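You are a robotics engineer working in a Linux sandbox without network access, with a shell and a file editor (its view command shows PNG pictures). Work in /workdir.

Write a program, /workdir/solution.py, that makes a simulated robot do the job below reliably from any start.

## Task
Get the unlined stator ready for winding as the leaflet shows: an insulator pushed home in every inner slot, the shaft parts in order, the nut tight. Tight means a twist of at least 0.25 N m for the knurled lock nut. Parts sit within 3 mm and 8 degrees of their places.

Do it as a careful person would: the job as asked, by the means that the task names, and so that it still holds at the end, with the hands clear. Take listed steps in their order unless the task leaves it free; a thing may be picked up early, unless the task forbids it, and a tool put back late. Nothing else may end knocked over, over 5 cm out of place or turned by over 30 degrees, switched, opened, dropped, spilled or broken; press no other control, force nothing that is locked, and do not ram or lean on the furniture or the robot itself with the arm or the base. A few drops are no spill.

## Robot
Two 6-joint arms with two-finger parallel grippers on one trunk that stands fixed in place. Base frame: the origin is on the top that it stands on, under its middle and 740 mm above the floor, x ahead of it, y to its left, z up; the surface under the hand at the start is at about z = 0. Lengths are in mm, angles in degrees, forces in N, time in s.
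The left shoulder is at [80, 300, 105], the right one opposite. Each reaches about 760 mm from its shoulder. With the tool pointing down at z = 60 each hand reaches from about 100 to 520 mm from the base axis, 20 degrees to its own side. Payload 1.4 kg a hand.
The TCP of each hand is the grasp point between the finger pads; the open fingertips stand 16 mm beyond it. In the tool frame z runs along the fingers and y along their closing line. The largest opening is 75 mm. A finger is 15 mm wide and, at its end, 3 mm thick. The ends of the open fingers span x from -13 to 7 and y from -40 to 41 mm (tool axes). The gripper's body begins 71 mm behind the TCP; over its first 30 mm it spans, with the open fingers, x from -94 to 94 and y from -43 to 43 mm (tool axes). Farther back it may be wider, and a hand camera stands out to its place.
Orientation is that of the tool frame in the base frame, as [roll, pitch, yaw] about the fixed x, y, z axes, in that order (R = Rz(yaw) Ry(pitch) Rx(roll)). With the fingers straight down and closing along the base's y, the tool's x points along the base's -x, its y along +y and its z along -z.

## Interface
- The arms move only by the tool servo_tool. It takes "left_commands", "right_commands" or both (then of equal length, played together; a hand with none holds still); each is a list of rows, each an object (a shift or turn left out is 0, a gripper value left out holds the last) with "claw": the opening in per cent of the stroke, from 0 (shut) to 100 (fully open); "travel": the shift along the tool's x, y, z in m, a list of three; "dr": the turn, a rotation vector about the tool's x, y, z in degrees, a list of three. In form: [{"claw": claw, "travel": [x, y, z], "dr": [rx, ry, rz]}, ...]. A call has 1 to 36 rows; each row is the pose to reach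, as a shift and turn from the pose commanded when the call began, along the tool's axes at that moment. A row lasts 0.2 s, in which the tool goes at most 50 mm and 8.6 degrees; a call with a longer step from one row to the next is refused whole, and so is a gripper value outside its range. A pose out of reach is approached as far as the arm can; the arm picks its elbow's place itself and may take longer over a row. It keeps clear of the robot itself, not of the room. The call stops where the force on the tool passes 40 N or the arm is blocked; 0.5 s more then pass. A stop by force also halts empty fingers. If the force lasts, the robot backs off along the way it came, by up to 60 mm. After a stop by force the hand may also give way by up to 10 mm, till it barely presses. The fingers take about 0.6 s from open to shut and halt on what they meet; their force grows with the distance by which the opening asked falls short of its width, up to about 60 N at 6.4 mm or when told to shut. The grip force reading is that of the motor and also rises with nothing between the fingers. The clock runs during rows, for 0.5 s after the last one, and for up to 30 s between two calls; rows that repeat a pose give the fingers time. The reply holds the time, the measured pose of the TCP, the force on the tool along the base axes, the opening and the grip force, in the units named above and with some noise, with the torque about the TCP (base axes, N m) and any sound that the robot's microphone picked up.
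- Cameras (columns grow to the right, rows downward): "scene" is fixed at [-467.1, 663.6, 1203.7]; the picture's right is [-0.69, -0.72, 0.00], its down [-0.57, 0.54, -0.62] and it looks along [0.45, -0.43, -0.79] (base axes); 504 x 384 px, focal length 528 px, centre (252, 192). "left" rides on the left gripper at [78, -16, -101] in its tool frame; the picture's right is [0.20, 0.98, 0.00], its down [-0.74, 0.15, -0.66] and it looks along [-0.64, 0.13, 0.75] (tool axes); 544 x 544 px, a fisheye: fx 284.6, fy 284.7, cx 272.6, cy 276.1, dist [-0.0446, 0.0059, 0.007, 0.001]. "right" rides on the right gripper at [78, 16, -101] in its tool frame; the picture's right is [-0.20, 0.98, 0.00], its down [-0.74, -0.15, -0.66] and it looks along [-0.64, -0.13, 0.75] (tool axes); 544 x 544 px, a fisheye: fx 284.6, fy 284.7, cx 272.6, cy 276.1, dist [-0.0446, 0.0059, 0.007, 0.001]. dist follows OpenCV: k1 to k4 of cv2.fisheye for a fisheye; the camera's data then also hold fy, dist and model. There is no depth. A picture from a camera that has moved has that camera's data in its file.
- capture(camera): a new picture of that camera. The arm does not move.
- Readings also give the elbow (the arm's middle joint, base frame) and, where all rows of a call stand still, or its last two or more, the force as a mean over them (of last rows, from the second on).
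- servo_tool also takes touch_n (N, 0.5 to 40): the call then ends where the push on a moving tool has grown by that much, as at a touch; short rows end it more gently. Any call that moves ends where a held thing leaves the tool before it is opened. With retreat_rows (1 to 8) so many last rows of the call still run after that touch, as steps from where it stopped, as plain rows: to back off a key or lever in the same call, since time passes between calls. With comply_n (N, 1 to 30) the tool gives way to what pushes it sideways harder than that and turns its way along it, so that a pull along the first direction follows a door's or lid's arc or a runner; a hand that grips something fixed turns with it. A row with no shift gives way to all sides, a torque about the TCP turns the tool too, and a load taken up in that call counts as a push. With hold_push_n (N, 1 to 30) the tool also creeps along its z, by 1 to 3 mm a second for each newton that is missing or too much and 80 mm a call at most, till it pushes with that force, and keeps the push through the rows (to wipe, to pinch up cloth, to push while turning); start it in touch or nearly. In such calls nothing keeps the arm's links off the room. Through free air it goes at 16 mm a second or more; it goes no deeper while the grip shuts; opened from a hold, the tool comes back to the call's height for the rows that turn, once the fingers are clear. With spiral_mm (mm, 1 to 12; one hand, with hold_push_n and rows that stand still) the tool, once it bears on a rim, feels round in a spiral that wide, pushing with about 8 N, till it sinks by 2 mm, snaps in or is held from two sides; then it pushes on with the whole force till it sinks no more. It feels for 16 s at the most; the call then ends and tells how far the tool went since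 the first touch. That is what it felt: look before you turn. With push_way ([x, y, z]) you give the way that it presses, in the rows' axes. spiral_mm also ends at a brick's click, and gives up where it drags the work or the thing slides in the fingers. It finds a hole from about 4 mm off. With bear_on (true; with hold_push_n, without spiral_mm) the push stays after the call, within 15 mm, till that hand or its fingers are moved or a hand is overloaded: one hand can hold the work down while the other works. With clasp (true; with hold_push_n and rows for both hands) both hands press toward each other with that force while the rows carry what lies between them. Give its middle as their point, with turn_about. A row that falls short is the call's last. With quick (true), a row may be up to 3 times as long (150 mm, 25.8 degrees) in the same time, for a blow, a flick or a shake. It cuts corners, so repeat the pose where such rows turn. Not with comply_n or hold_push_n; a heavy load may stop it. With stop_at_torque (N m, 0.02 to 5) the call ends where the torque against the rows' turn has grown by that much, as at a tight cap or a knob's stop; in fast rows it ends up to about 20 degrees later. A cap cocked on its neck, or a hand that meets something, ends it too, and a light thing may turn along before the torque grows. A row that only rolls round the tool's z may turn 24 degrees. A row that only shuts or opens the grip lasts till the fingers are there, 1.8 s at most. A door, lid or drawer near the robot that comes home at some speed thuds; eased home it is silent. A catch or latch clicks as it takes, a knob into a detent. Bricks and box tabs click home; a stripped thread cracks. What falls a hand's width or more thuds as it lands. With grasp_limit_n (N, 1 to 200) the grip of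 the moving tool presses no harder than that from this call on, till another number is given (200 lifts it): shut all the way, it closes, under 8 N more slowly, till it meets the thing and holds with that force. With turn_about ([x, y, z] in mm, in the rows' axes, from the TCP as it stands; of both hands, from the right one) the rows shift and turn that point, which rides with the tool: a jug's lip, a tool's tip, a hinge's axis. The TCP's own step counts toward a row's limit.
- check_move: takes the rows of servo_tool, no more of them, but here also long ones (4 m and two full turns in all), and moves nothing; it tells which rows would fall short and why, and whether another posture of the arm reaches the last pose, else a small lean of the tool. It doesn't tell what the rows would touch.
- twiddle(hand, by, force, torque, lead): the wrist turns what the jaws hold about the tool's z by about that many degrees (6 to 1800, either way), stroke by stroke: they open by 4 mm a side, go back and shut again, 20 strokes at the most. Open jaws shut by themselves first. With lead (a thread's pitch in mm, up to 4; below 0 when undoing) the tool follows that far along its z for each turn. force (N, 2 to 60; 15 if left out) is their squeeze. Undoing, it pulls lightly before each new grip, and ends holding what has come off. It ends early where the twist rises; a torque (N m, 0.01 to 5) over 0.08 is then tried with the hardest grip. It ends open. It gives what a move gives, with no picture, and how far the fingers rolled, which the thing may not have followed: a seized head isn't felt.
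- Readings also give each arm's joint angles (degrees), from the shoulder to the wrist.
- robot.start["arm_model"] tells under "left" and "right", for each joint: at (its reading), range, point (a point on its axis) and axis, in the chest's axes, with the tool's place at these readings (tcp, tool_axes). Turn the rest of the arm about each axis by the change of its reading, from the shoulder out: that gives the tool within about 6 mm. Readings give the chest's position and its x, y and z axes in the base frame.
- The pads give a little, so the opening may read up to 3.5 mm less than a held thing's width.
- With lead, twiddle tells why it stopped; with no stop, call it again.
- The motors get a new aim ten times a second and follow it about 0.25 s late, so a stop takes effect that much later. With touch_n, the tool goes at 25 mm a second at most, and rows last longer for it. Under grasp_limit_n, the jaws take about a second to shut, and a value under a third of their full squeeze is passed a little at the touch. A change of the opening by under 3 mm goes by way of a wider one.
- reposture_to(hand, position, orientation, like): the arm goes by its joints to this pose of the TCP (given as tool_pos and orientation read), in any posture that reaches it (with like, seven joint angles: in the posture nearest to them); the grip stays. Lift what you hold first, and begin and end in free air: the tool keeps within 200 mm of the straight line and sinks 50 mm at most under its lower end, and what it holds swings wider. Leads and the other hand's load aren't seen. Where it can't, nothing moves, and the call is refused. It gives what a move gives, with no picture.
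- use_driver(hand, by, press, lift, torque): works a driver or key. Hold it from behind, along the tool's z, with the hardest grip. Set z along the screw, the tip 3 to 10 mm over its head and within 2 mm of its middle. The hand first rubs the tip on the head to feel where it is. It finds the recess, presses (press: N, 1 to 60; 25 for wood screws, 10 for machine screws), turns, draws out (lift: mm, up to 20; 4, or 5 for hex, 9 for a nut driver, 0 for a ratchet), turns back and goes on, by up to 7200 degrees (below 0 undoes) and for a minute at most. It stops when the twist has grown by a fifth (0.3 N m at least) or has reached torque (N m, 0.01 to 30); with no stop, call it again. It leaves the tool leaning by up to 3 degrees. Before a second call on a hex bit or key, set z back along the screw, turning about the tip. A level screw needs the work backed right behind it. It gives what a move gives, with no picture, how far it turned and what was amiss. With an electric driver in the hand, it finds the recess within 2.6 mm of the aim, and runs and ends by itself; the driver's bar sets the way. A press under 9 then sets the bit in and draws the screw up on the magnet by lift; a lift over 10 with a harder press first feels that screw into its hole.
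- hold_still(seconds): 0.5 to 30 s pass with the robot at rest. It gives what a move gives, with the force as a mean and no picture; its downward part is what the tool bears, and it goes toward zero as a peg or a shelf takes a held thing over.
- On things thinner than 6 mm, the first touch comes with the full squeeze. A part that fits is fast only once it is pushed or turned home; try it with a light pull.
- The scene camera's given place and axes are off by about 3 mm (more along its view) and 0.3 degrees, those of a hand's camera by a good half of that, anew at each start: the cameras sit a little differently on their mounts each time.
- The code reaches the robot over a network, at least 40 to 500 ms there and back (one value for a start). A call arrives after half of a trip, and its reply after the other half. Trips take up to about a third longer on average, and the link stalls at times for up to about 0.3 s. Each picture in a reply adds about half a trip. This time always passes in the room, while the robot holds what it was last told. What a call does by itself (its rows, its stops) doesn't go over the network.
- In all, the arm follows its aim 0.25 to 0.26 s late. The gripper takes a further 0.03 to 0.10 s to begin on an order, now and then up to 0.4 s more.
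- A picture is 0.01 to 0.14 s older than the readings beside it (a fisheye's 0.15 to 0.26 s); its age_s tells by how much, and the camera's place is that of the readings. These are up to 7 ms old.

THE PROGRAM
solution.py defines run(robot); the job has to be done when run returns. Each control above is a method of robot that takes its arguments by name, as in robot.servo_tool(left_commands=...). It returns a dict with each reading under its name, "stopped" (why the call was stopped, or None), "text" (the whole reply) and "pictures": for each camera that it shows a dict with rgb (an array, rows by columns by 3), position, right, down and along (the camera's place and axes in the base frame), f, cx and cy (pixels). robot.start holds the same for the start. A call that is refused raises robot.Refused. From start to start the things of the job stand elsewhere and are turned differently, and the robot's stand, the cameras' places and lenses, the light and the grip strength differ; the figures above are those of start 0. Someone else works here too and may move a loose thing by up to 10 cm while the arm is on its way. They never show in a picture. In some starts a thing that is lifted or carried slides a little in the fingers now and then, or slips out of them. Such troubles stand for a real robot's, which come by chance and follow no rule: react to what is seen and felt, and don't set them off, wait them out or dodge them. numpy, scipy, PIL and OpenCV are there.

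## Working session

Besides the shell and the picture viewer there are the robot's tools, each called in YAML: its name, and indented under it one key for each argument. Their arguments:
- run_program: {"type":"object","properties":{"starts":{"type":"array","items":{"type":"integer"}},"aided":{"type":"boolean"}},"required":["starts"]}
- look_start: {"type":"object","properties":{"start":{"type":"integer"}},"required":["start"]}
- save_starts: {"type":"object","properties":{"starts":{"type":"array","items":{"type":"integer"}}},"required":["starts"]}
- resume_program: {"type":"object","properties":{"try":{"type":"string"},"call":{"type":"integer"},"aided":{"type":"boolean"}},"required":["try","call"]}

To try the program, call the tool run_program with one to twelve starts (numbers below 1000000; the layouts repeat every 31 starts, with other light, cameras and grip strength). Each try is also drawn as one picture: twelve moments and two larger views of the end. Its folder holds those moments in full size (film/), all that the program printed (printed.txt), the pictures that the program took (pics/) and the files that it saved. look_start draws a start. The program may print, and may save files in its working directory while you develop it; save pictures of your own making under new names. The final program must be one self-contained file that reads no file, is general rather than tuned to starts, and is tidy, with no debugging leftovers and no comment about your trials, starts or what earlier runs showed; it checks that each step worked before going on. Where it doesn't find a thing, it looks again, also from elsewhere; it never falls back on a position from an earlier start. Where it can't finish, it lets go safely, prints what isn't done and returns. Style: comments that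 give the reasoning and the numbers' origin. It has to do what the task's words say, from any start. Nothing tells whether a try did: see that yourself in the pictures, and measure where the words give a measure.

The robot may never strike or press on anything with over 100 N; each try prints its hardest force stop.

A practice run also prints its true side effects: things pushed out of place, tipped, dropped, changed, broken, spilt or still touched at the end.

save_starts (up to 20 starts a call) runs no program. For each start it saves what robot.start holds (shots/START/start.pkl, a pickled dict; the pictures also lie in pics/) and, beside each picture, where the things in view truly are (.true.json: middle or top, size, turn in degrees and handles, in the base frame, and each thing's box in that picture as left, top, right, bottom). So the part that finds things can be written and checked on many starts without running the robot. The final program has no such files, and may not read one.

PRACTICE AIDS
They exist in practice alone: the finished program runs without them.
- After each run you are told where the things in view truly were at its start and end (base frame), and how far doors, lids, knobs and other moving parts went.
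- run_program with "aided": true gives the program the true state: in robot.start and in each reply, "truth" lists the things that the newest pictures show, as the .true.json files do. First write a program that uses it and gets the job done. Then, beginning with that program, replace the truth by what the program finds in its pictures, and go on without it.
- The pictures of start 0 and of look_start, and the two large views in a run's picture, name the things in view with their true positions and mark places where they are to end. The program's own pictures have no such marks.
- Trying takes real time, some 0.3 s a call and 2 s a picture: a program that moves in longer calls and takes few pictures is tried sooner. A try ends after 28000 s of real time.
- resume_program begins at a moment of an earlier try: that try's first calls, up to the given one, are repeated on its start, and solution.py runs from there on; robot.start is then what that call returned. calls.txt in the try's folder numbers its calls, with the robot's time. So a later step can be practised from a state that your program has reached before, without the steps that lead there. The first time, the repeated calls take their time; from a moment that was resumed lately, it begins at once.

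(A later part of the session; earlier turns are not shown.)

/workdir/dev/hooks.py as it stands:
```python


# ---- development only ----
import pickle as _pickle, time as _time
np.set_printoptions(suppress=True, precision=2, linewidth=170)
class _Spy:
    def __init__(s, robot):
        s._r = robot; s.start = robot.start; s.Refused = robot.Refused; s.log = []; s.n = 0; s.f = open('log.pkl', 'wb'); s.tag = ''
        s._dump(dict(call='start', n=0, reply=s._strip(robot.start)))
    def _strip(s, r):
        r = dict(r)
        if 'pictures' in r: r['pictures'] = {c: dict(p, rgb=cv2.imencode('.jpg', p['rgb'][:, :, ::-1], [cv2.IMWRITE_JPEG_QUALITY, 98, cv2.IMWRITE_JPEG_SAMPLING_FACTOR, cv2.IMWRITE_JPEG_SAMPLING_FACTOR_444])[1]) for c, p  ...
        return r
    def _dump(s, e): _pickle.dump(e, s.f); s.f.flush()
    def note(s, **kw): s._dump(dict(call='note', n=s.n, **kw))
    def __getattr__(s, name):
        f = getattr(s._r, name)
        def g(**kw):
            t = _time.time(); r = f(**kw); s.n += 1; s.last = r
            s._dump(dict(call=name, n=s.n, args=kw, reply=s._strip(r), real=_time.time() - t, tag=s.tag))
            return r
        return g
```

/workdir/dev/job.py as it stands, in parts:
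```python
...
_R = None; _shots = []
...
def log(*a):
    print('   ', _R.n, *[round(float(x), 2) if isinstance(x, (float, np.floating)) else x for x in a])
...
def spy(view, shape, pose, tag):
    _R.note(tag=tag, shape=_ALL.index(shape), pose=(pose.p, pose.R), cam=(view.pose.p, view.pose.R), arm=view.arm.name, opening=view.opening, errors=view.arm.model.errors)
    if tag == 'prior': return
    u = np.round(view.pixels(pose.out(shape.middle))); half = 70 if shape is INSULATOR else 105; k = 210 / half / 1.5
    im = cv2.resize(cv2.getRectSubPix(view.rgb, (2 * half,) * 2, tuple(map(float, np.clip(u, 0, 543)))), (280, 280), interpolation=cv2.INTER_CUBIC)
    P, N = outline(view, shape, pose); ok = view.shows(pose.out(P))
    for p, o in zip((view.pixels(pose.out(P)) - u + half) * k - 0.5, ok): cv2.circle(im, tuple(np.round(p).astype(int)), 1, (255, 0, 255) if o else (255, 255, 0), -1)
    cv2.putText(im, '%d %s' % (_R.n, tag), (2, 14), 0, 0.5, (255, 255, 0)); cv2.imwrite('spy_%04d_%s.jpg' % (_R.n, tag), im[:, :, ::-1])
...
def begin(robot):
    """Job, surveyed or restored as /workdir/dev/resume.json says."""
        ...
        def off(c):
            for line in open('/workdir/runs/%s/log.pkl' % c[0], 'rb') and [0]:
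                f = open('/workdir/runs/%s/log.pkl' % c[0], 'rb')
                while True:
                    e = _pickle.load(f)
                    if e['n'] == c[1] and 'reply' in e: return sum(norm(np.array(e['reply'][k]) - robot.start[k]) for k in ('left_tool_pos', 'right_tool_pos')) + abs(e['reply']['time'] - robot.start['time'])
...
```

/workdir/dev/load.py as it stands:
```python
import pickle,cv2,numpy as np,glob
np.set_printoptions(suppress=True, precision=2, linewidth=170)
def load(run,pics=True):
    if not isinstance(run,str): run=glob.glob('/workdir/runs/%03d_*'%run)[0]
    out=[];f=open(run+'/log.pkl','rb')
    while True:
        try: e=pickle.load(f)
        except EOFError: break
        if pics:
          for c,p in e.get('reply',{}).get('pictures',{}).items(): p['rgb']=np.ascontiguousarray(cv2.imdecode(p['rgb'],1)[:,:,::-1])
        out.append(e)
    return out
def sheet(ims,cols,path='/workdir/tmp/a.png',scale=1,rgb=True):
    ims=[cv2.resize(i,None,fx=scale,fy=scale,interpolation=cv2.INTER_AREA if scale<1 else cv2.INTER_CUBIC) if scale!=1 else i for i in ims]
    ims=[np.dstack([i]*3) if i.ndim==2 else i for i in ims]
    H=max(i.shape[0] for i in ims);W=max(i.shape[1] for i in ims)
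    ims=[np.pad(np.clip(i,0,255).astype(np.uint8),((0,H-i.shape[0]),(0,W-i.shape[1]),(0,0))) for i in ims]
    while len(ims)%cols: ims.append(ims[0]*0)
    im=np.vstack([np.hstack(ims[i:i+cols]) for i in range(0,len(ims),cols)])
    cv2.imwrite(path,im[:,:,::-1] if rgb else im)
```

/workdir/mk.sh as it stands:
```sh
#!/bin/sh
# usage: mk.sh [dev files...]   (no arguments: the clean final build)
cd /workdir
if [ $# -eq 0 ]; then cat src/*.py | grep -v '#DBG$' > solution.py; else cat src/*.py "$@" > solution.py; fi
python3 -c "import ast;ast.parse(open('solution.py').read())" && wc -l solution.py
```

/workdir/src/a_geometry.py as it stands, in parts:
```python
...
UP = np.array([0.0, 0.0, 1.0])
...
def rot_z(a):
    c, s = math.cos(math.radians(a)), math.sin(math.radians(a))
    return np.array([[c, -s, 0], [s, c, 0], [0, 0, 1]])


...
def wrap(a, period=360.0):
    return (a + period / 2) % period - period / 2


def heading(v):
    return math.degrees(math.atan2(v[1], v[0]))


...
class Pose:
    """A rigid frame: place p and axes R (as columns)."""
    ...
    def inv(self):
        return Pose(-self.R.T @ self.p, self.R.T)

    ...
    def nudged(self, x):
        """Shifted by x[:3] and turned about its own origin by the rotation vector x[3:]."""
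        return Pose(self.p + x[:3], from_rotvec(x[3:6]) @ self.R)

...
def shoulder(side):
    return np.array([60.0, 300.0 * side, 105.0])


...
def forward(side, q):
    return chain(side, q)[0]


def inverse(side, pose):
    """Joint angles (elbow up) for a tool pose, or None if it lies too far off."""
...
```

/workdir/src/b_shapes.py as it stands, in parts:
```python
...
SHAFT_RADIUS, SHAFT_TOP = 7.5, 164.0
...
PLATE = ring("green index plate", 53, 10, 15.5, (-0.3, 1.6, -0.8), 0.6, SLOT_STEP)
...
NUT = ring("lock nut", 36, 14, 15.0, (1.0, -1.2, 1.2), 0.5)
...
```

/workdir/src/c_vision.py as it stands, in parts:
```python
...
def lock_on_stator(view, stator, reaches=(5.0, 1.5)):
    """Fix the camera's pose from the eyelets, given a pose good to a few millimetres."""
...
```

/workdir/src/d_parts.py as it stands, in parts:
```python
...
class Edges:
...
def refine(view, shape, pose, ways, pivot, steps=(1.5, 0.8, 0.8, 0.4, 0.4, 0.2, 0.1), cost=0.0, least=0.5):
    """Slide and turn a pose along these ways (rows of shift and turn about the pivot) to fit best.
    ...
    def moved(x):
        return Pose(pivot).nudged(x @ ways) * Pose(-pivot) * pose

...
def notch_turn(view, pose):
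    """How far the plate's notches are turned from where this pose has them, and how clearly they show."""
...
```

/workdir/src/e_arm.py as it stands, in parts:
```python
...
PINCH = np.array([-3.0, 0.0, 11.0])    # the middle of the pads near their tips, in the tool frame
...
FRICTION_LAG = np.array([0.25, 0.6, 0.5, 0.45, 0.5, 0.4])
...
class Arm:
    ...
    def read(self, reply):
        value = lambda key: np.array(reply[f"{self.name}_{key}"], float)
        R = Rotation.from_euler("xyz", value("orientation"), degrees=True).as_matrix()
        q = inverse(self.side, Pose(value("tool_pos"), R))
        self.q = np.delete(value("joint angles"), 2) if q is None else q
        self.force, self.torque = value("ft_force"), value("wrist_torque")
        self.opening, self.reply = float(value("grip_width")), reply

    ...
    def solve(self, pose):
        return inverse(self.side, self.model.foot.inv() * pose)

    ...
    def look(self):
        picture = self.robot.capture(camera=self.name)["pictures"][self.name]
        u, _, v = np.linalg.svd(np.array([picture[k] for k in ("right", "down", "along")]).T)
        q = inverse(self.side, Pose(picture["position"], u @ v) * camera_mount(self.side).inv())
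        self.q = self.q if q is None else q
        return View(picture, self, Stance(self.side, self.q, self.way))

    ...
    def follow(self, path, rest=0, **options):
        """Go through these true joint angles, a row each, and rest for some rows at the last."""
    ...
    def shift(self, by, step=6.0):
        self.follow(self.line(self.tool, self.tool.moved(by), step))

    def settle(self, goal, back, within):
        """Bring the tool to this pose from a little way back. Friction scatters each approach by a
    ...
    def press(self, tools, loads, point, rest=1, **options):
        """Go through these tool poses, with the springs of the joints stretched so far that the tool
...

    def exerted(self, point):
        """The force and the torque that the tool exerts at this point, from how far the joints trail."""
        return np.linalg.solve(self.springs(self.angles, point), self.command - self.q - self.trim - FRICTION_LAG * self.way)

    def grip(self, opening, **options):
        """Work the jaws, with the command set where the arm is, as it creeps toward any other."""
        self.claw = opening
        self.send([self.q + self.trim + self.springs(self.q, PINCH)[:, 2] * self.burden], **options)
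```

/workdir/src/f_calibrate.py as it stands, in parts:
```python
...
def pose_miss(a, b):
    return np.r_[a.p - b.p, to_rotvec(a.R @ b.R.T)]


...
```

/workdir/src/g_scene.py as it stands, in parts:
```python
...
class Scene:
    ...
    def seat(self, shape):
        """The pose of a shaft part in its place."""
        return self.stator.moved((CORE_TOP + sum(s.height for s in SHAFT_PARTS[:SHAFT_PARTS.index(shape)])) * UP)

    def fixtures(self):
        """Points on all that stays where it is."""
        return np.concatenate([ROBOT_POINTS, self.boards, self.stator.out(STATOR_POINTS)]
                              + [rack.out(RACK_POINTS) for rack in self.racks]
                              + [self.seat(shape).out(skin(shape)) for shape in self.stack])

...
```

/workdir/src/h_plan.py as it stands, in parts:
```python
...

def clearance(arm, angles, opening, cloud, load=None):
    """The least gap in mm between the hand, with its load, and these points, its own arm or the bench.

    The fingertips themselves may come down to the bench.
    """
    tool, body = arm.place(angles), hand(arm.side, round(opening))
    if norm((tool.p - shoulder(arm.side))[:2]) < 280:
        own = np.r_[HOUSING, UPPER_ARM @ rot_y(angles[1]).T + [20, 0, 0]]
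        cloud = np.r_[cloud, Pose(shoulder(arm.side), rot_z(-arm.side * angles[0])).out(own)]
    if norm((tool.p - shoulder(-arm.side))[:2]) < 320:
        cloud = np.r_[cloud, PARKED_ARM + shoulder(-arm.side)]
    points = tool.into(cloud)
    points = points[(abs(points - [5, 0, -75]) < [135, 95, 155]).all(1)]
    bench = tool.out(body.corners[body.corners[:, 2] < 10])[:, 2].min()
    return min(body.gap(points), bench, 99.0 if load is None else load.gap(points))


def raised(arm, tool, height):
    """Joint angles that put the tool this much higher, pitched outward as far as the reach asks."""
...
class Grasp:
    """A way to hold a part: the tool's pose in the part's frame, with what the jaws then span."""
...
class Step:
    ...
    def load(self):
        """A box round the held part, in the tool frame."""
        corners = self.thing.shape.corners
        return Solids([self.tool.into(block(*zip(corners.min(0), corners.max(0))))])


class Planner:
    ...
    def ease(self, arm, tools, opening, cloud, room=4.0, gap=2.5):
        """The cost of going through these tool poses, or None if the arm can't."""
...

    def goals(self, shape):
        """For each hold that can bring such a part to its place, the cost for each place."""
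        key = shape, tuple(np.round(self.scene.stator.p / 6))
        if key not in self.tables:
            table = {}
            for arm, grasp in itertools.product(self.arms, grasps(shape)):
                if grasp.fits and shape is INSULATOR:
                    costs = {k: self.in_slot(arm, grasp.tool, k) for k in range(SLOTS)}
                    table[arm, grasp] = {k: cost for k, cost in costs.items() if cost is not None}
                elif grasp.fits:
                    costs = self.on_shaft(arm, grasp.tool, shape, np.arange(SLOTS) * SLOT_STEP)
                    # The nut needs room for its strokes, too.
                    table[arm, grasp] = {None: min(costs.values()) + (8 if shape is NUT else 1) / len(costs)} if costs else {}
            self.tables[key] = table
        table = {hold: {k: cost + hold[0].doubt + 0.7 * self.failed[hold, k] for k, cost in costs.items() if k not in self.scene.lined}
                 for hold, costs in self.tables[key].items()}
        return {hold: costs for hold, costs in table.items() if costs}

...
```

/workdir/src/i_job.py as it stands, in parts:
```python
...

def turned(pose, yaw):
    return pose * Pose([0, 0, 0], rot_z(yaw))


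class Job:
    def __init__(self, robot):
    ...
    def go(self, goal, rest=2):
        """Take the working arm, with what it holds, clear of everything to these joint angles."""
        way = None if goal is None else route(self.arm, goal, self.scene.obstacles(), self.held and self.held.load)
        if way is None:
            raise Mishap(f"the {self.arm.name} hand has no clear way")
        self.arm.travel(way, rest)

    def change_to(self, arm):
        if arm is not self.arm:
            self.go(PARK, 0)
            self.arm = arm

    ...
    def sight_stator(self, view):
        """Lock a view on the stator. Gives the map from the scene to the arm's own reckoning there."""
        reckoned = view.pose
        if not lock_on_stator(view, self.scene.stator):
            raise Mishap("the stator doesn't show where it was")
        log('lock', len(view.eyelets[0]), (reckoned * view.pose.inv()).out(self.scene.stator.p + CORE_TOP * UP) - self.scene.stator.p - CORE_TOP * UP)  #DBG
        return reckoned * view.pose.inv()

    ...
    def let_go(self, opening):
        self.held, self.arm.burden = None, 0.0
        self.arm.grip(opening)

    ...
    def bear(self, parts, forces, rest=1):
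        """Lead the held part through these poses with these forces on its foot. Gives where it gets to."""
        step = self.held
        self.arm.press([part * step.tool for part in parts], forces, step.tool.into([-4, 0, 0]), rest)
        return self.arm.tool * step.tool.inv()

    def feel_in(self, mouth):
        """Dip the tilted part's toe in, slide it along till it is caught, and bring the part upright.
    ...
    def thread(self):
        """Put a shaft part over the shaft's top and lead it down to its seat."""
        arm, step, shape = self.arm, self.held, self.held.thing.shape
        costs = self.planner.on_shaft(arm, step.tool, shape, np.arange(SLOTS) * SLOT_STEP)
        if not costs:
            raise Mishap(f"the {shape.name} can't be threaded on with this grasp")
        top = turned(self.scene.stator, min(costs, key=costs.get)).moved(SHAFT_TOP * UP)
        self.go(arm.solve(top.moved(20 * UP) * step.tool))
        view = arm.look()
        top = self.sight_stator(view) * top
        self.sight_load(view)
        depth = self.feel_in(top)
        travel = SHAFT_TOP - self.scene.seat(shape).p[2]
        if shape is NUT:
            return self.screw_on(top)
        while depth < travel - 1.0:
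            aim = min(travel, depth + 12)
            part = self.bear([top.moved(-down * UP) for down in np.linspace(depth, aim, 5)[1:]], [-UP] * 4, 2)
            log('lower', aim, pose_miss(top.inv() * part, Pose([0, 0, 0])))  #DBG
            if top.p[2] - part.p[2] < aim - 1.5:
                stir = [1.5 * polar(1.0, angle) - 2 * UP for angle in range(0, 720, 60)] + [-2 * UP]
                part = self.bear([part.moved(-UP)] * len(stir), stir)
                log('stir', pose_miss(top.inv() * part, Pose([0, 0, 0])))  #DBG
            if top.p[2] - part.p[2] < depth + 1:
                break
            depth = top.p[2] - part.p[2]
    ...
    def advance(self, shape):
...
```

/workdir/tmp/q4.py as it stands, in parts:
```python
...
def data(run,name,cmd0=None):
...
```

resume_program:
  try: "017_start0"
  call: 198
  aided: true

```text
start 0: the program ran to its end; ended at 453 s after 36 calls; force stops 0; side effects: lin nut is still touched; picture: runs/018_start0/film.png
truly, at the start (base frame, mm): slot insulator middle [141.0, 460.0, 16.0], turned 78.0 degrees; slot insulator middle [182.0, 381.0, 16.0], turned -119.0 degrees; slot insulator middle [305.0, 354.0, 16.0], turned 147.0 degrees; slot insulator middle [238.0, 327.0, 28.0], turned -4.0 degrees; slot insulator middle [322.0, 295.0, 16.0], turned -4.0 degrees; slot insulator middle [234.0, 259.0, 28.0], turned -4.0 degrees; slot insulator middle [399.0, 237.0, 16.0], turned -169.0 degrees; slot insulator middle [396.0, 28.0, 16.0], turned 84.0 degrees; slot insulator middle [289.0, -61.0, 16.0], turned -75.0 degrees; slot insulator middle [164.0, -15.0, 28.0], turned 163.0 degrees; slot insulator middle [140.0, -52.0, 28.0], turned -11.0 degrees; slot insulator middle [134.0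, -86.0, 28.0], turned -11.0 degrees; slot insulator middle [104.0, -146.0, 28.0], turned -13.0 degrees; slot insulator middle [106.0, -186.0, 16.0], turned -143.0 degrees; red hub guard middle [338.0, 477.0, 6.0], turned -139.0 degrees; brass shaft spacer middle [351.0, 247.0, 17.0], turned 120.0 degrees
truly, at the end (base frame, mm): slot insulator middle [249.0, 61.0, 73.0], turned -143.0 degrees; slot insulator middle [182.0, 381.0, 16.0], turned -119.0 degrees; slot insulator middle [305.0, 354.0, 16.0], turned 147.0 degrees; slot insulator middle [238.0, 327.0, 28.0], turned -4.0 degrees; slot insulator middle [321.0, 118.0, 73.0], turned 39.0 degrees; slot insulator middle [234.0, 259.0, 28.0], turned -4.0 degrees; slot insulator middle [399.0, 237.0, 16.0], turned -169.0 degrees; slot insulator middle [396.0, 28.0, 16.0], turned 84.0 degrees; slot insulator middle [289.0, -61.0, 16.0], turned -75.0 degrees; slot insulator middle [164.0, -15.0, 28.0], turned 163.0 degrees; slot insulator middle [140.0, -52.0, 28.0], turned -11.0 degrees; slot insulator middle [134.0, -86.0, 28.0], turned -11.0 degrees; slot insulator middle [104.0, -146.0, 28.0], turned -13.0 degrees; slot insulator middle [106.0, -186.0, 16.0], turned -143.0 degrees; red hub guard middle [285.0, 90.0, 84.0], turned 170.0 degrees; brass shaft spacer middle [285.0, 90.0, 107.0], turned 41.0 degrees
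resumed 017_start0 198 0.473083835272877
STEP n=198 t=369 lock nut [ 436.8 -233.1    7. ] up right yaw 0 lean 28 -> None
    201 match 0.78
    201 close look True [-0.5  0.2  0.   0.   0.   0. ]
    203 settle 1.27 [ 0.1  0.2 -0.1 -0.2  0.2  0.1] [0. 0. 0. 0. 0. 0.]
    204 width 34.7 36.0
    207 lock 11 [-0.7  0.3  0. ]
    207 prior [ 1.   0.  -0.9  0.1  0.  -0.1]
    207 in hand 0.82 [ 1.3  0.2 -0.3  0.1 -0.2 -0.1]
    208 settle 3.22 [ 0.  -0.1 -0.5  0.4 -0.2 -0.1] [ 0.  0. -0. -0.  0.  0.]
    209 settle 1.69 [-0.  -0.6  0.7 -0.8  0.1  0.3] [ 0.  -0.  -0.3  0.2 -0.1 -0. ]
    210 settle 0.74 [ 0.1 -0.2  0.2 -0.2  0.2  0.1] [-0.  -0.4  0.1 -0.3 -0.   0.2]
    211 upright [ 3.8  0.4 -0.2  0.1 -1.8  0.4]
range -70 35
    212 stroke 0 [ -1.2   2.1  -1.4   0.3   0.5 -69.7] short 0.28 [ 6.1 16.4 10.5] [-4.51, 2.41, -1.31] [0.06, 0.27, 0.15] 33.9 [] []
    215 back [-0.3 -0.3  1.5 -0.5 -0.6 34.7] []
    216 shut [ 0.2  0.1  1.8 -0.6 -0.7 34.8] 34.0
    217 stroke 1 [ -0.   -1.    0.9  -0.2  -0.7 -69.4] short 0.6 [ 8.3 23.4 14.5] [-6.41, 3.65, -2.07] [-0.2, 0.13, 0.09] 33.9 [] []
    219 back [-0.4 -0.5  4.4 -0.4 -0.5 34.7] []
    220 shut [-0.2 -0.8  4.8 -0.6 -0.7 34.6] 34.4
    221 stroke 2 [ -0.5  -0.3   3.5  -0.1  -0.8 -69.1] short 0.91 [15.9 44.4 31.1] [-12.23, 6.9, -3.84] [-0.15, 0.01, 0.09] 33.4 [] []
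    223 back [-0.1 -1.   6.2 -0.5 -0.7 34.6] []
    224 shut [-0.8 -1.1  6.7 -0.6 -0.6 34.5] 33.7
    225 stroke 3 [ -0.7   0.2   5.5  -0.1  -0.2 -69.7] short 0.29 [2.7 7.1 2. ] [-1.9, 1.11, -0.61] [0.1, -0.05, 0.05] 33.7 [] []
    228 back [-0.6 -0.6  8.4 -0.4 -0.6 34.8] []
    229 shut [ 0.2 -0.2  7.7 -0.4 -0.7 34.8] 33.7
    230 stroke 4 [ -0.3  -0.8   6.7  -0.2  -0.3 -69.3] short 0.7 [ 8.  23.1 15.1] [-6.32, 3.54, -2.04] [0.04, -0.01, 0.16] 33.5 [] []
    232 back [-0.  -0.5 10.1 -0.3 -0.5 34.7] []
    233 shut [-0.4 -0.1 12.3 -0.3 -0.8 34.8] 8.8
    234 stroke 5 [  0.2  -3.    4.8  -0.2  -0.2 -69.8] short 0.25 [ 9.4 28.8 20.5] [-7.9, 4.35, -2.49] [0.15, 0.04, 0.04] 0.1 [] []
```

```bash
cd /workdir && export OMP_NUM_THREADS=1 && cat > tmp/q5.py <<'EOF'
exec(open('dev/off.py').read())
L=load('runs/018_start0')
for e in L:
    if e['call']=='servo_tool' and e['n'] in (210,211,212,214,215,216,217): print(e['n'],e['reply']['right_joint angles'],e['reply']['right_tool_pos'])
print(e['reply'].keys() if 'reply' in e else '')
ims=[e['reply']['pictures']['right']['rgb'][60:400,100:440] for e in L if e['call']=='capture'][1:]
ims.append(cv2.imread(sorted(glob.glob('runs/018_start0/film/*'))[-1])[:,:,::-1])
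sheet(ims,4)
print([[ (t['name'],t['centre'],t['yaw'],t['tilt']) for t in e['reply'].get('truth') if 'insul' not in t['name']] for e in L if e['call']=='capture'])
EOF
python3 tmp/q5.py
```

```text
210 [56.0, 12.7, 0.0, 82.4, 47.8, 77.7, -16.3] [285.6, 76.0, 184.5]
211 [58.1, 23.9, 0.0, 64.0, 63.6, 81.4, -16.8] [285.7, 86.1, 183.5]
212 [65.4, 35.1, 0.0, 44.8, 84.2, 114.1, 54.9] [277.0, 89.2, 184.5]
214 [65.3, 35.1, 0.0, 44.9, 84.1, 114.1, 54.8] [277.8, 88.9, 184.4]
215 [54.9, 34.0, 0.0, 46.5, 82.5, 67.9, -53.4] [291.3, 81.4, 185.0]
216 [55.0, 33.8, 0.0, 46.8, 82.2, 67.9, -53.4] [291.0, 81.9, 185.3]
217 [65.4, 34.4, 0.0, 45.9, 82.9, 114.9, 54.3] [279.9, 89.5, 186.7]
dict_keys(['stopped', 'text', 'time', 'left_tool_pos', 'left_orientation', 'left_ft_force', 'left_mean force', 'left_wrist_torque', 'left_grip_width', 'left_grip_force', 'left_joint angles', 'left_elbow', 'right_tool_pos', 'right_orientation', 'right_ft_force', 'right_mean force', 'right_wrist_torque', 'right_grip_width', 'right_grip_force', 'right_joint angles', 'right_elbow', "right joints allow a turn about the tool's z of", 'chest position', 'chest axes', 'truth', 'pictures'])
[[('red hub guard', [285.0, 90.0, 84.0], 170.0, 0), ('brass shaft spacer', [285.0, 90.0, 107.0], 41.0, 0), ('green index plate', [285.0, 90.0, 129.0], 154.0, 0)], [('red hub guard', [285.0, 90.0, 84.0], 170.0, 0), ('brass shaft spacer', [285.0, 90.0, 107.0], 41.0, 0)], [('red hub guard', [285.0, 90.0, 84.0], 170.0, 0), ('brass shaft spacer', [285.0, 90.0, 107.0], 41.0, 0)], [('red hub guard', [285.0, 90.0, 84.0], 170.0, 0), ('brass shaft spacer', [285.0, 90.0, 107.0], 41.0, 0)]]
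```

View /workdir/tmp/a.png

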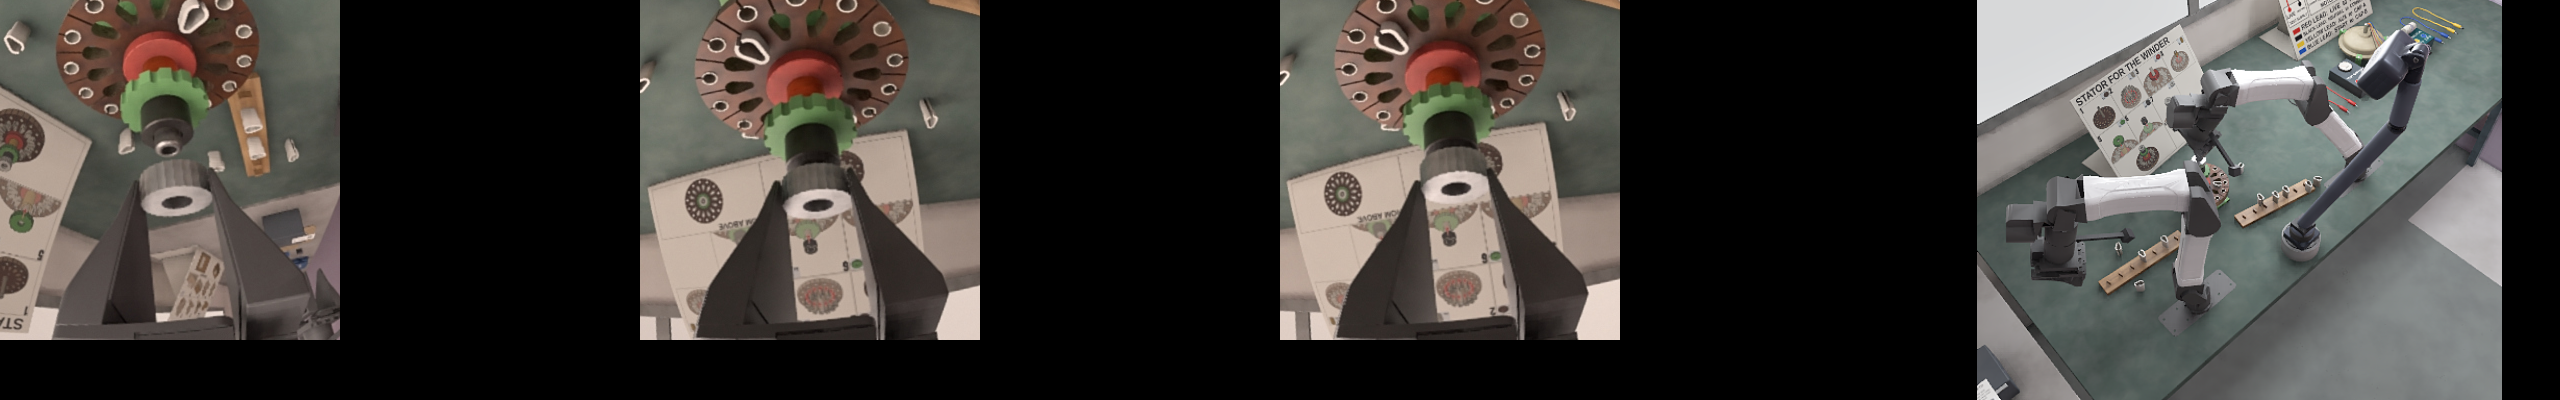

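```bash
cd /workdir && export OMP_NUM_THREADS=1 && cat > tmp/q6.py <<'EOF'
exec(open('tmp/q4.py').read().split("if __name__")[0])
def fit(D,side,useE):
    C=[forward(side,d[7]+d[2]) for d in D];piv=Pose([300,side*200,120])
    def res(x):
        E=piv.nudged(x[:6]*useE)*piv.inv()
        r=[]
        for c,d in zip(C,D):
            q=inverse(side,E*c)
            r.append((q-d[7]-x[6:12]*d[3]-x[12:18]*d[4])/0.2)
        return np.r_[np.ravel(r),x[:6]/[3,3,3,.5,.5,.5],(x[6:12]-FRICTION_LAG)/0.2,x[12:18]/[.01,.03,.03,.3,.3,.3]]
    f=least_squares(res,np.r_[np.zeros(6),FRICTION_LAG,np.zeros(6)],loss='soft_l1')
    return f.x,(f.fun[:6*len(D)].reshape(-1,6)*0.2).std(0)
for run in ['015_start0','015_start1','015_start3','015_start4','015_start5']:
    for name,side in (('left',1),('right',-1)):
        D=[d for d in data('runs/'+run,name) if d[1]>2]
        x,s=fit(D,side,1);x0,s0=fit(D,side,0)
        print(run[4:],name[0],len(D),'E',x[:6],'lag',x[6:12],'g',x[13:17],'rms',s,s0[1:4])
st=pickle.load(open('runs/017_start0/state_198.pkl','rb'))
for d in data('runs/018_start0','right',st['arms']['right'][1]): 
    if d[0]<225: print(d[0],d[2],d[3].astype(int),d[7])
EOF
python3 tmp/q6.py
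```

```text
start0 l 21 E [-0.35  0.87 -0.08  0.04  0.06  0.07] lag [0.22 0.53 0.46 0.39 0.45 0.21] g [-0.02  0.01 -0.09 -0.15] rms [0.19 0.21 0.33 0.28 0.23 0.2 ] [0.23 0.33 0.28]
start0 r 22 E [-0.45 -0.06 -1.62 -0.03  0.15  0.08] lag [0.1  0.51 0.39 0.45 0.46 0.34] g [-0.01  0.03 -0.21 -0.17] rms [0.17 0.25 0.36 0.28 0.25 0.24] [0.27 0.41 0.31]
start1 l 21 E [-0.04  0.02 -0.42 -0.01 -0.01 -0.03] lag [0.2  0.43 0.42 0.48 0.54 0.23] g [-0.01 -0.   -0.07 -0.05] rms [0.15 0.28 0.14 0.19 0.29 0.18] [0.28 0.14 0.19]
start1 r 22 E [-0.87  0.04 -0.44 -0.01  0.1   0.05] lag [0.22 0.52 0.47 0.54 0.43 0.28] g [-0.01  0.01 -0.03 -0.07] rms [0.16 0.24 0.33 0.2  0.2  0.25] [0.26 0.34 0.21]
start3 l 21 E [-0.15 -0.16 -0.18 -0.08  0.12 -0.09] lag [0.25 0.39 0.54 0.55 0.43 0.36] g [ 0.   -0.01 -0.05 -0.14] rms [0.24 0.27 0.32 0.23 0.23 0.42] [0.28 0.32 0.24]
start3 r 22 E [-0.89 -0.16 -0.8  -0.04  0.14  0.03] lag [0.23 0.6  0.39 0.63 0.43 0.23] g [-0.02  0.02 -0.05 -0.09] rms [0.22 0.29 0.55 0.29 0.19 0.31] [0.35 0.72 0.39]
start4 l 21 E [-0.97  0.26 -0.38  0.06  0.15  0.09] lag [0.23 0.49 0.4  0.56 0.4  0.32] g [-0.01  0.01  0.01 -0.02] rms [0.27 0.21 0.32 0.24 0.2  0.19] [0.2  0.34 0.24]
start4 r 22 E [ 0.38  0.29 -0.46  0.12  0.06  0.07] lag [0.25 0.33 0.25 0.47 0.47 0.35] g [ 0.   -0.   -0.06 -0.09] rms [0.26 0.37 0.36 0.27 0.48 0.41] [0.39 0.36 0.29]
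start5 l 21 E [-0.08 -0.22 -0.41 -0.04  0.01  0.03] lag [0.18 0.49 0.47 0.36 0.28 0.35] g [-0.02  0.02 -0.22 -0.12] rms [0.12 0.2  0.25 0.13 0.16 0.2 ] [0.21 0.27 0.15]
start5 r 22 E [-0.36  0.26 -0.5   0.1   0.01 -0.01] lag [0.21 0.44 0.47 0.57 0.48 0.27] g [-0.    0.01 -0.12 -0.08] rms [0.14 0.27 0.28 0.2  0.29 0.22] [0.28 0.3  0.21]
200 [-0.01  0.81 -0.97 -0.16  0.54  0.25] [ 1  1 -1 -1  1  1] [10.85 24.65 87.66 57.86 93.44 10.89]
202 [ 0.12 -0.93  0.9  -0.75  0.36  0.24] [ 1 -1  1 -1  1  1] [ 12.48   9.96 112.35  30.38  97.47  11.52]
203 [-0.18  0.84  0.38 -0.62 -0.32 -0.27] [-1  1  1 -1 -1 -1] [ 12.05  12.46 117.85  22.28  97.02  11.22]
204 [-0.13  0.08 -0.02 -0.02 -0.2  -0.01] [ 0  1  0 -1  0  0] [ 12.2   12.43 117.85  22.27  97.26  11.25]
205 [-0.09 -1.23 -0.88  0.39 -0.47 -0.19] [-1 -1 -1  1  0  0] [ 12.04  10.69 114.69  27.47  97.27  11.05]
206 [ 0.07  0.57 -1.45 -0.22 -0.57 -0.62] [ 1  1 -1 -1 -1 -1] [ 58.37  26.65  55.1   71.17  82.16 -16.44]
208 [-0.22 -0.86 -0.22 -0.55 -0.78 -0.45] [-1 -1  1 -1 -1 -1] [ 56.08  12.56  83.09  47.24  78.13 -16.08]
209 [-0.27 -1.44  0.68 -1.49 -0.62 -0.12] [-1 -1  1 -1 -1 -1] [ 56.14  13.09  81.88  48.42  77.85 -16.45]
210 [-0.13 -1.42  0.62 -1.38 -0.42 -0.15] [-1 -1  1 -1 -1 -1] [ 55.97  12.69  82.37  47.84  77.69 -16.24]
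211 [ 0.5   1.47 -1.39  1.25  1.15 -0.1 ] [ 1  1 -1  1  1 -1] [ 58.13  23.87  64.14  63.54  81.43 -16.79]
212 [ 0.25  1.26 -0.78  1.02  0.58  0.7 ] [ 1  1 -1  1  1  1] [ 65.36  35.11  44.86  84.12 114.08  54.87]
214 [ 0.1  -0.51  0.27 -0.34  0.03  0.19] [ 0 -1  1 -1  1  1] [ 65.25  35.14  44.84  84.11 114.08  54.86]
215 [-0.2   1.22 -1.57  1.13 -0.6  -0.49] [-1  1 -1  1 -1 -1] [ 54.93  34.08  46.36  82.56  67.89 -53.41]
216 [-0.05 -0.25 -0.12 -0.04  0.01  0.22] [ 0 -1  1 -1 -1 -1] [ 55.    33.91  46.61  82.3   67.89 -53.45]
217 [ 0.24  1.95 -0.84  1.91 -0.37  1.3 ] [ 1  1 -1  1  1  1] [ 65.37  34.41  45.78  82.87 114.89  54.28]
218 [ 0.07 -0.9   0.04 -0.16 -0.02 -0.22] [ 0 -1 -1 -1  0 -1] [ 65.32  34.88  45.87  82.73 114.91  54.67]
219 [-0.15  1.04 -1.12  0.8  -0.55 -0.51] [-1  1 -1  1 -1 -1] [ 54.87  34.66  44.69  83.73  67.84 -53.4 ]
220 [ 0.02 -0.1  -0.35  0.14 -0.06  0.15] [ 0 -1  1 -1 -1 -1] [ 54.87  34.34  45.16  83.29  67.91 -53.37]
221 [ 0.23  2.58 -1.89  2.58 -0.19  1.58] [ 1  1 -1  1  1  1] [ 65.38  34.17  45.58  83.04 114.71  54.  ]
222 [ 0.17 -1.04  0.34 -0.31 -0.02 -0.05] [ 0 -1  1 -1  0 -1] [ 65.23  34.79  45.38  83.05 114.74  54.23]
223 [-0.12  1.42 -1.98  1.5  -0.58 -0.57] [-1  1 -1  1 -1 -1] [ 54.83  34.74  44.15  83.97  67.87 -53.34]
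224 [ 0.04 -0.36  0.17 -0.44 -0.1   0.12] [ 0 -1  1 -1 -1 -1] [ 54.82  34.67  44.11  84.1   67.97 -53.28]
```

```bash
cd /workdir && python3 - <<'EOF'
s=open('src/e_arm.py').read()
i=s.index('    def exerted(');j=s.index('    def grip(')
s=s[:i]+s[j:]
open('src/e_arm.py','w').write(s)
s=open('src/h_plan.py').read()
s=s.replace('''    def goals(self''','''    def stroke(self, arm, tool_in_part, level):
        """The longest run of turns about the shaft, clockwise and 6 degrees apart, that a hand on the nut
        can go through with the nut's foot at that level. A nearly straight elbow (14 degrees) is too slack."""
        cloud, runs = self.scene.fixtures(), [[]]
        behind = heading(shoulder(arm.side) - self.scene.stator.p) - heading(self.scene.stator.R[:, 0])
        for turn in behind - np.arange(0, 360, 6.0):
            tool = turned(self.scene.stator, turn).moved(level * UP) * tool_in_part
            if self.ease(arm, [tool], 48, cloud, 4.0) is not None and arm.solve(tool)[2] > 42:
                runs[-1].append(turn)
            else:
                runs.append([])
        return max(runs, key=len)

    def nut_hold(self, last_arm):
        """The arm, the grasp and the turns that give the longest strokes on the nut."""
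        options = []
        for arm, lean in itertools.product(self.arms, (8, 14, 20, 28, 36)):
            tool = Grasp(NUT, np.eye(3), 0, lean, [0, 0, 0], 0, tip_height=0.0).tool
            turns = self.stroke(arm, tool, NUT_GRIP_LEVEL)
            options.append((len(turns) - 0.15 * lean + 2 * (arm is last_arm), arm, tool, turns))
        return max(options, key=lambda option: option[0])[1:]

    def goals(self''')
s=s.replace('''

def clearance(''','''NUT_GRIP_LEVEL = 156.0                          # fingertips here hold the nut over all of its way down


def turned(pose, yaw):
    return pose * Pose([0, 0, 0], rot_z(yaw))


def clearance(''',1)
open('src/h_plan.py','w').write(s)
s=open('src/i_job.py').read()
s=s.replace('''def turned(pose, yaw):
    return pose * Pose([0, 0, 0], rot_z(yaw))


''','')
s=s.replace('''        depth = self.feel_in(top)
        travel = SHAFT_TOP - self.scene.seat(shape).p[2]
        if shape is NUT:
            return self.screw_on(top)
''','''        if shape is NUT:
            return self.screw_on(top)
        depth = self.feel_in(top)
        travel = SHAFT_TOP - self.scene.seat(shape).p[2]
''')
s=s.replace("        top = turned(self.scene.stator, min(costs, key=costs.get)).moved(SHAFT_TOP * UP)\n","        self.turn = min(costs, key=costs.get)\n        top = turned(self.scene.stator, self.turn).moved(SHAFT_TOP * UP)\n")
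open('src/i_job.py','w').write(s)
EOF
cat > dev/r2.py <<'EOF'
def heard(): return [l for l in _R.last['text'].split('\n') if not l.startswith(('left', 'right', 'chest', 'time'))]
def measure(self, tag):
    v = self.arm.look(); ok = lock_on_stator(v, self.scene.stator)
    m, p = max((refine(v, NUT, self.scene.stator.moved(z * UP), np.array([[0, 0, 1., 0, 0, 0], [.3, 0, 0, 0, 0, 0], [0, .3, 0, 0, 0, 0]]), np.zeros(3), least=0.2) for z in (155, 158, 161, 164)), key=lambda f: f[0])
    log('NUT', tag, ok, m, p.p - self.scene.stator.p, 'plate', notch_turn(v, self.scene.seat(PLATE)), [(t['name'][:5], t['centre'], t['yaw']) for t in _R.last['truth'] if 'insul' not in t['name']][2:], [t['yaw'] for t in _R.last['truth'] if t['centre'][2] == 73]); spy(v, NUT, p, 'nut')
def screw_on(self, top):
    arm, step = self.arm, self.held
    base = turned(top, -self.turn); zero = Pose([0, 0, 0])
    turns = self.planner.stroke(arm, step.tool, SHAFT_TOP + 3); print('first', turns[0], turns[-1])
    arm.follow([arm.solve(turned(base, t).moved(8 * UP) * step.tool) for t in np.linspace(self.turn, self.turn + wrap(turns[len(turns) // 2] - self.turn), 8)])
    half = turns[len(turns) // 2:]
    arm.settle(turned(base, half[0]).moved(2 * UP) * step.tool, 8 * UP, 1.1)
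    part = self.bear([turned(base, half[0])] * 4, [0 * UP, -UP, -2 * UP, -3 * UP], 2); log('on', pose_miss(base.inv() * part, zero), heard())
    part = self.bear([turned(base, t) for t in half], [-3 * UP] * len(half), 3); log('turned', pose_miss(base.inv() * part, zero), heard())
    measure(self, 'first')
    part = self.bear([turned(base, half[-1])] * 3, [0 * UP, 2 * UP, 4 * UP], 2); log('pulled', pose_miss(base.inv() * part, zero), heard())
    part = self.bear([turned(base, half[-1])] * 3, [-1 * UP] * 3, 2)
    self.let_go(48); self.scene.stack.append(NUT); arm.shift(20 * UP)
    self.scene.stack.remove(NUT)
    arm, tool, turns = self.planner.nut_hold(arm); print(arm.name, math.degrees(math.acos(-tool.R[2, 2])), turns[0], turns[-1])
    self.change_to(arm); arm.claw = 48
    mid = turns[len(turns) // 2]
    self.go(raised(arm, turned(self.scene.stator, mid).moved(NUT_GRIP_LEVEL * UP) * tool, 34))
    base = self.sight_stator(arm.look()) * self.scene.stator.moved(NUT_GRIP_LEVEL * UP)
    at = lambda t: turned(base, t) * tool
    arm.settle(at(mid), 20 * UP, 2.0); now = len(turns) // 2
    def yaw(): return heading((base.inv() * arm.tool * tool.inv()).R[:, 0])
    measure(self, 'start'); total = 0
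    for stroke in range(30):
        arm.follow([arm.solve(at(t)) for t in turns[now::-1]], 2)
        off = (base.inv() * arm.tool * tool.inv()).p
        arm.grip(0, grasp_limit_n=15)
        arm.press([at(t) for t in turns], [-2 * UP] * len(turns), PINCH, 2); now = len(turns) - 1; total += turns[0] - turns[-1]
        short = wrap(yaw() - turns[-1])
        log('stroke', stroke, total, 'back', off, 'end', (base.inv() * arm.tool * tool.inv()).p, 'short', short, 'lag6', (arm.command - arm.q)[5], arm.torque.tolist(), arm.opening, heard())
        arm.grip(46)
        if stroke % 2 == 1 or short > 2: measure(self, total)
        if short > 2: break
    now = len(turns) // 3
    arm.follow([arm.solve(at(t)) for t in turns[:now - 1:-1]], 2)
    arm.grip(0, grasp_limit_n=60); y0 = yaw()
    for torque in (0.2, 0.3, 0.4, 0.5, 0.5, 0.7, 0.7, 1.0, 1.0, 1.4, 1.4, 2.0):
        y = yaw(); arm.follow([arm.solve(at(y - torque / 0.16 * s)) for s in (0.5, 1)], 2)
        log('torque', torque, 'moved', wrap(y0 - yaw()), 'lag', (arm.command - arm.q), arm.torque.tolist(), heard())
        if torque in (0.5, 1.0, 2.0): measure(self, 'torque')
    arm.grip(48); arm.shift(30 * UP); measure(self, 'end')
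    raise SystemExit
Job.screw_on = screw_on
def run(robot):
    job = begin(robot)
    try: job.advance(NUT)
    except SystemExit: pass
EOF
./mk.sh dev/hooks.py dev/job.py dev/r2.py
```

```text
1946 solution.py
```

resume_program:
  try: "017_start0"
  call: 198
  aided: true

```text
start 0: the program crashed; ended at 649 s after 94 calls; force stops 0; side effects: lin nut is still touched; picture: runs/019_start0/film.png
truly, at the start (base frame, mm): slot insulator middle [141.0, 460.0, 16.0], turned 78.0 degrees; slot insulator middle [182.0, 381.0, 16.0], turned -119.0 degrees; slot insulator middle [305.0, 354.0, 16.0], turned 147.0 degrees; slot insulator middle [238.0, 327.0, 28.0], turned -4.0 degrees; slot insulator middle [322.0, 295.0, 16.0], turned -4.0 degrees; slot insulator middle [234.0, 259.0, 28.0], turned -4.0 degrees; slot insulator middle [399.0, 237.0, 16.0], turned -169.0 degrees; slot insulator middle [396.0, 28.0, 16.0], turned 84.0 degrees; slot insulator middle [289.0, -61.0, 16.0], turned -75.0 degrees; slot insulator middle [164.0, -15.0, 28.0], turned 163.0 degrees; slot insulator middle [140.0, -52.0, 28.0], turned -11.0 degrees; slot insulator middle [134.0, -86.0, 28.0], turned -11.0 degrees; slot insulator middle [104.0, -146.0, 28.0], turned -13.0 degrees; slot insulator middle [106.0, -186.0, 16.0], turned -143.0 degrees; red hub guard middle [338.0, 477.0, 6.0], turned -139.0 degrees; brass shaft spacer middle [351.0, 247.0, 17.0], turned 120.0 degrees
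truly, at the end (base frame, mm): slot insulator middle [248.0, 64.0, 73.0], turned -145.0 degrees; slot insulator middle [182.0, 381.0, 16.0], turned -119.0 degrees; slot insulator middle [305.0, 354.0, 16.0], turned 147.0 degrees; slot insulator middle [238.0, 327.0, 28.0], turned -4.0 degrees; slot insulator middle [322.0, 117.0, 73.0], turned 35.0 degrees; slot insulator middle [234.0, 259.0, 28.0], turned -4.0 degrees; slot insulator middle [399.0, 237.0, 16.0], turned -169.0 degrees; slot insulator middle [396.0, 28.0, 16.0], turned 84.0 degrees; slot insulator middle [289.0, -61.0, 16.0], turned -75.0 degrees; slot insulator middle [164.0, -15.0, 28.0], turned 163.0 degrees; slot insulator middle [140.0, -52.0, 28.0], turned -11.0 degrees; slot insulator middle [134.0, -86.0, 28.0], turned -11.0 degrees; slot insulator middle [104.0, -146.0, 28.0], turned -13.0 degrees; slot insulator middle [106.0, -186.0, 16.0], turned -143.0 degrees; red hub guard middle [285.0, 90.0, 84.0], turned 168.0 degrees; brass shaft spacer middle [285.0, 90.0, 107.0], turned 38.0 degrees
oke 9 1560.0 back [-0.1 -2.7  1.2] end [1.6 0.4 0.1] short 0.45 lag6 -0.57 [0.1, -0.02, 0.05] 35.3 []
    271 NUT 1560.0 True 0.77 [ -0.5  -0.7 156.5] plate (0.3345912825416533, np.float64(0.5081453715726916)) [] [-142.0, 39.0]
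    274 stroke 10 1716.0 back [-0.1 -2.2  0.8] end [ 1.3  0.2 -0.6] short 0.83 lag6 -0.9 [0.18, 0.06, 0.08] 35.7 []
    278 stroke 11 1872.0 back [ 0.2 -1.8  0.7] end [ 1.1 -0.2 -0.3] short 0.49 lag6 -0.62 [0.19, 0.02, 0.06] 34.1 []
    280 NUT 1872.0 True 0.74 [ -0.5  -0.7 155. ] plate (0.6795499651089362, np.float64(0.5071105675821054)) [] [-142.0, 39.0]
    283 stroke 12 2028.0 back [ 0.7 -2.9  1.2] end [1.9 1.1 0. ] short 0.73 lag6 -0.75 [0.06, -0.1, 0.08] 34.0 []
    287 stroke 13 2184.0 back [-0.1 -2.5  1.4] end [ 1.4  1.1 -0.3] short 1.57 lag6 -1.78 [0.0, -0.06, 0.23] 34.0 []
    289 NUT 2184.0 True 0.74 [  0.1   0.7 154.8] plate (0.215332171129642, np.float64(0.4226101309196574)) [] [-144.0, 37.0]
Traceback (most recent call last):
  File "solution.py", line 1945, in run
    try: job.advance(NUT)
         ~~~~~~~~~~~^^^^^
  File "solution.py", line 1800, in advance
    self.thread()
    ~~~~~~~~~~~^^
  File "solution.py", line 1752, in thread
    return self.screw_on(top)
           ~~~~~~~~~~~~~^^^^^
  File "solution.py", line 1927, in screw_on
    arm.press([at(t) for t in turns], [-2 * UP] * len(turns), PINCH, 2); now = len(turns) - 1; total += turns[0] - turns[-1]
    ~~~~~~~~~^^^^^^^^^^^^^^^^^^^^^^^^^^^^^^^^^^^^^^^^^^^^^^^^^^^^^^^^^^
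  File "solution.py", line 808, in press
    self.follow([angles + self.springs(angles, point)[:, :len(load)] @ load for angles, load in zip(path, loads)],
    ~~~~~~~~~~~^^^^^^^^^^^^^^^^^^^^^^^^^^^^^^^^^^^^^^^^^^^^^^^^^^^^^^^^^^^^^^^^^^^^^^^^^^^^^^^^^^^^^^^^^^^^^^^^^^^
  File "solution.py", line 748, in follow
    self.send(self.within_row_limits(commands) + commands[-1:] * rest, **options)
    ~~~~~~~~~^^^^^^^^^^^^^^^^^^^^^^^^^^^^^^^^^^^^^^^^^^^^^^^^^^^^^^^^^^^^^^^^^^^^
  File "solution.py", line 734, in send
    raise Mishap(f"the {self.name} arm stopped: {trouble}")
<run_path>.Mishap: the left arm stopped: stopped in row 20 (left hand): the held thing left the tool; the commanded pose is now the measured one
```

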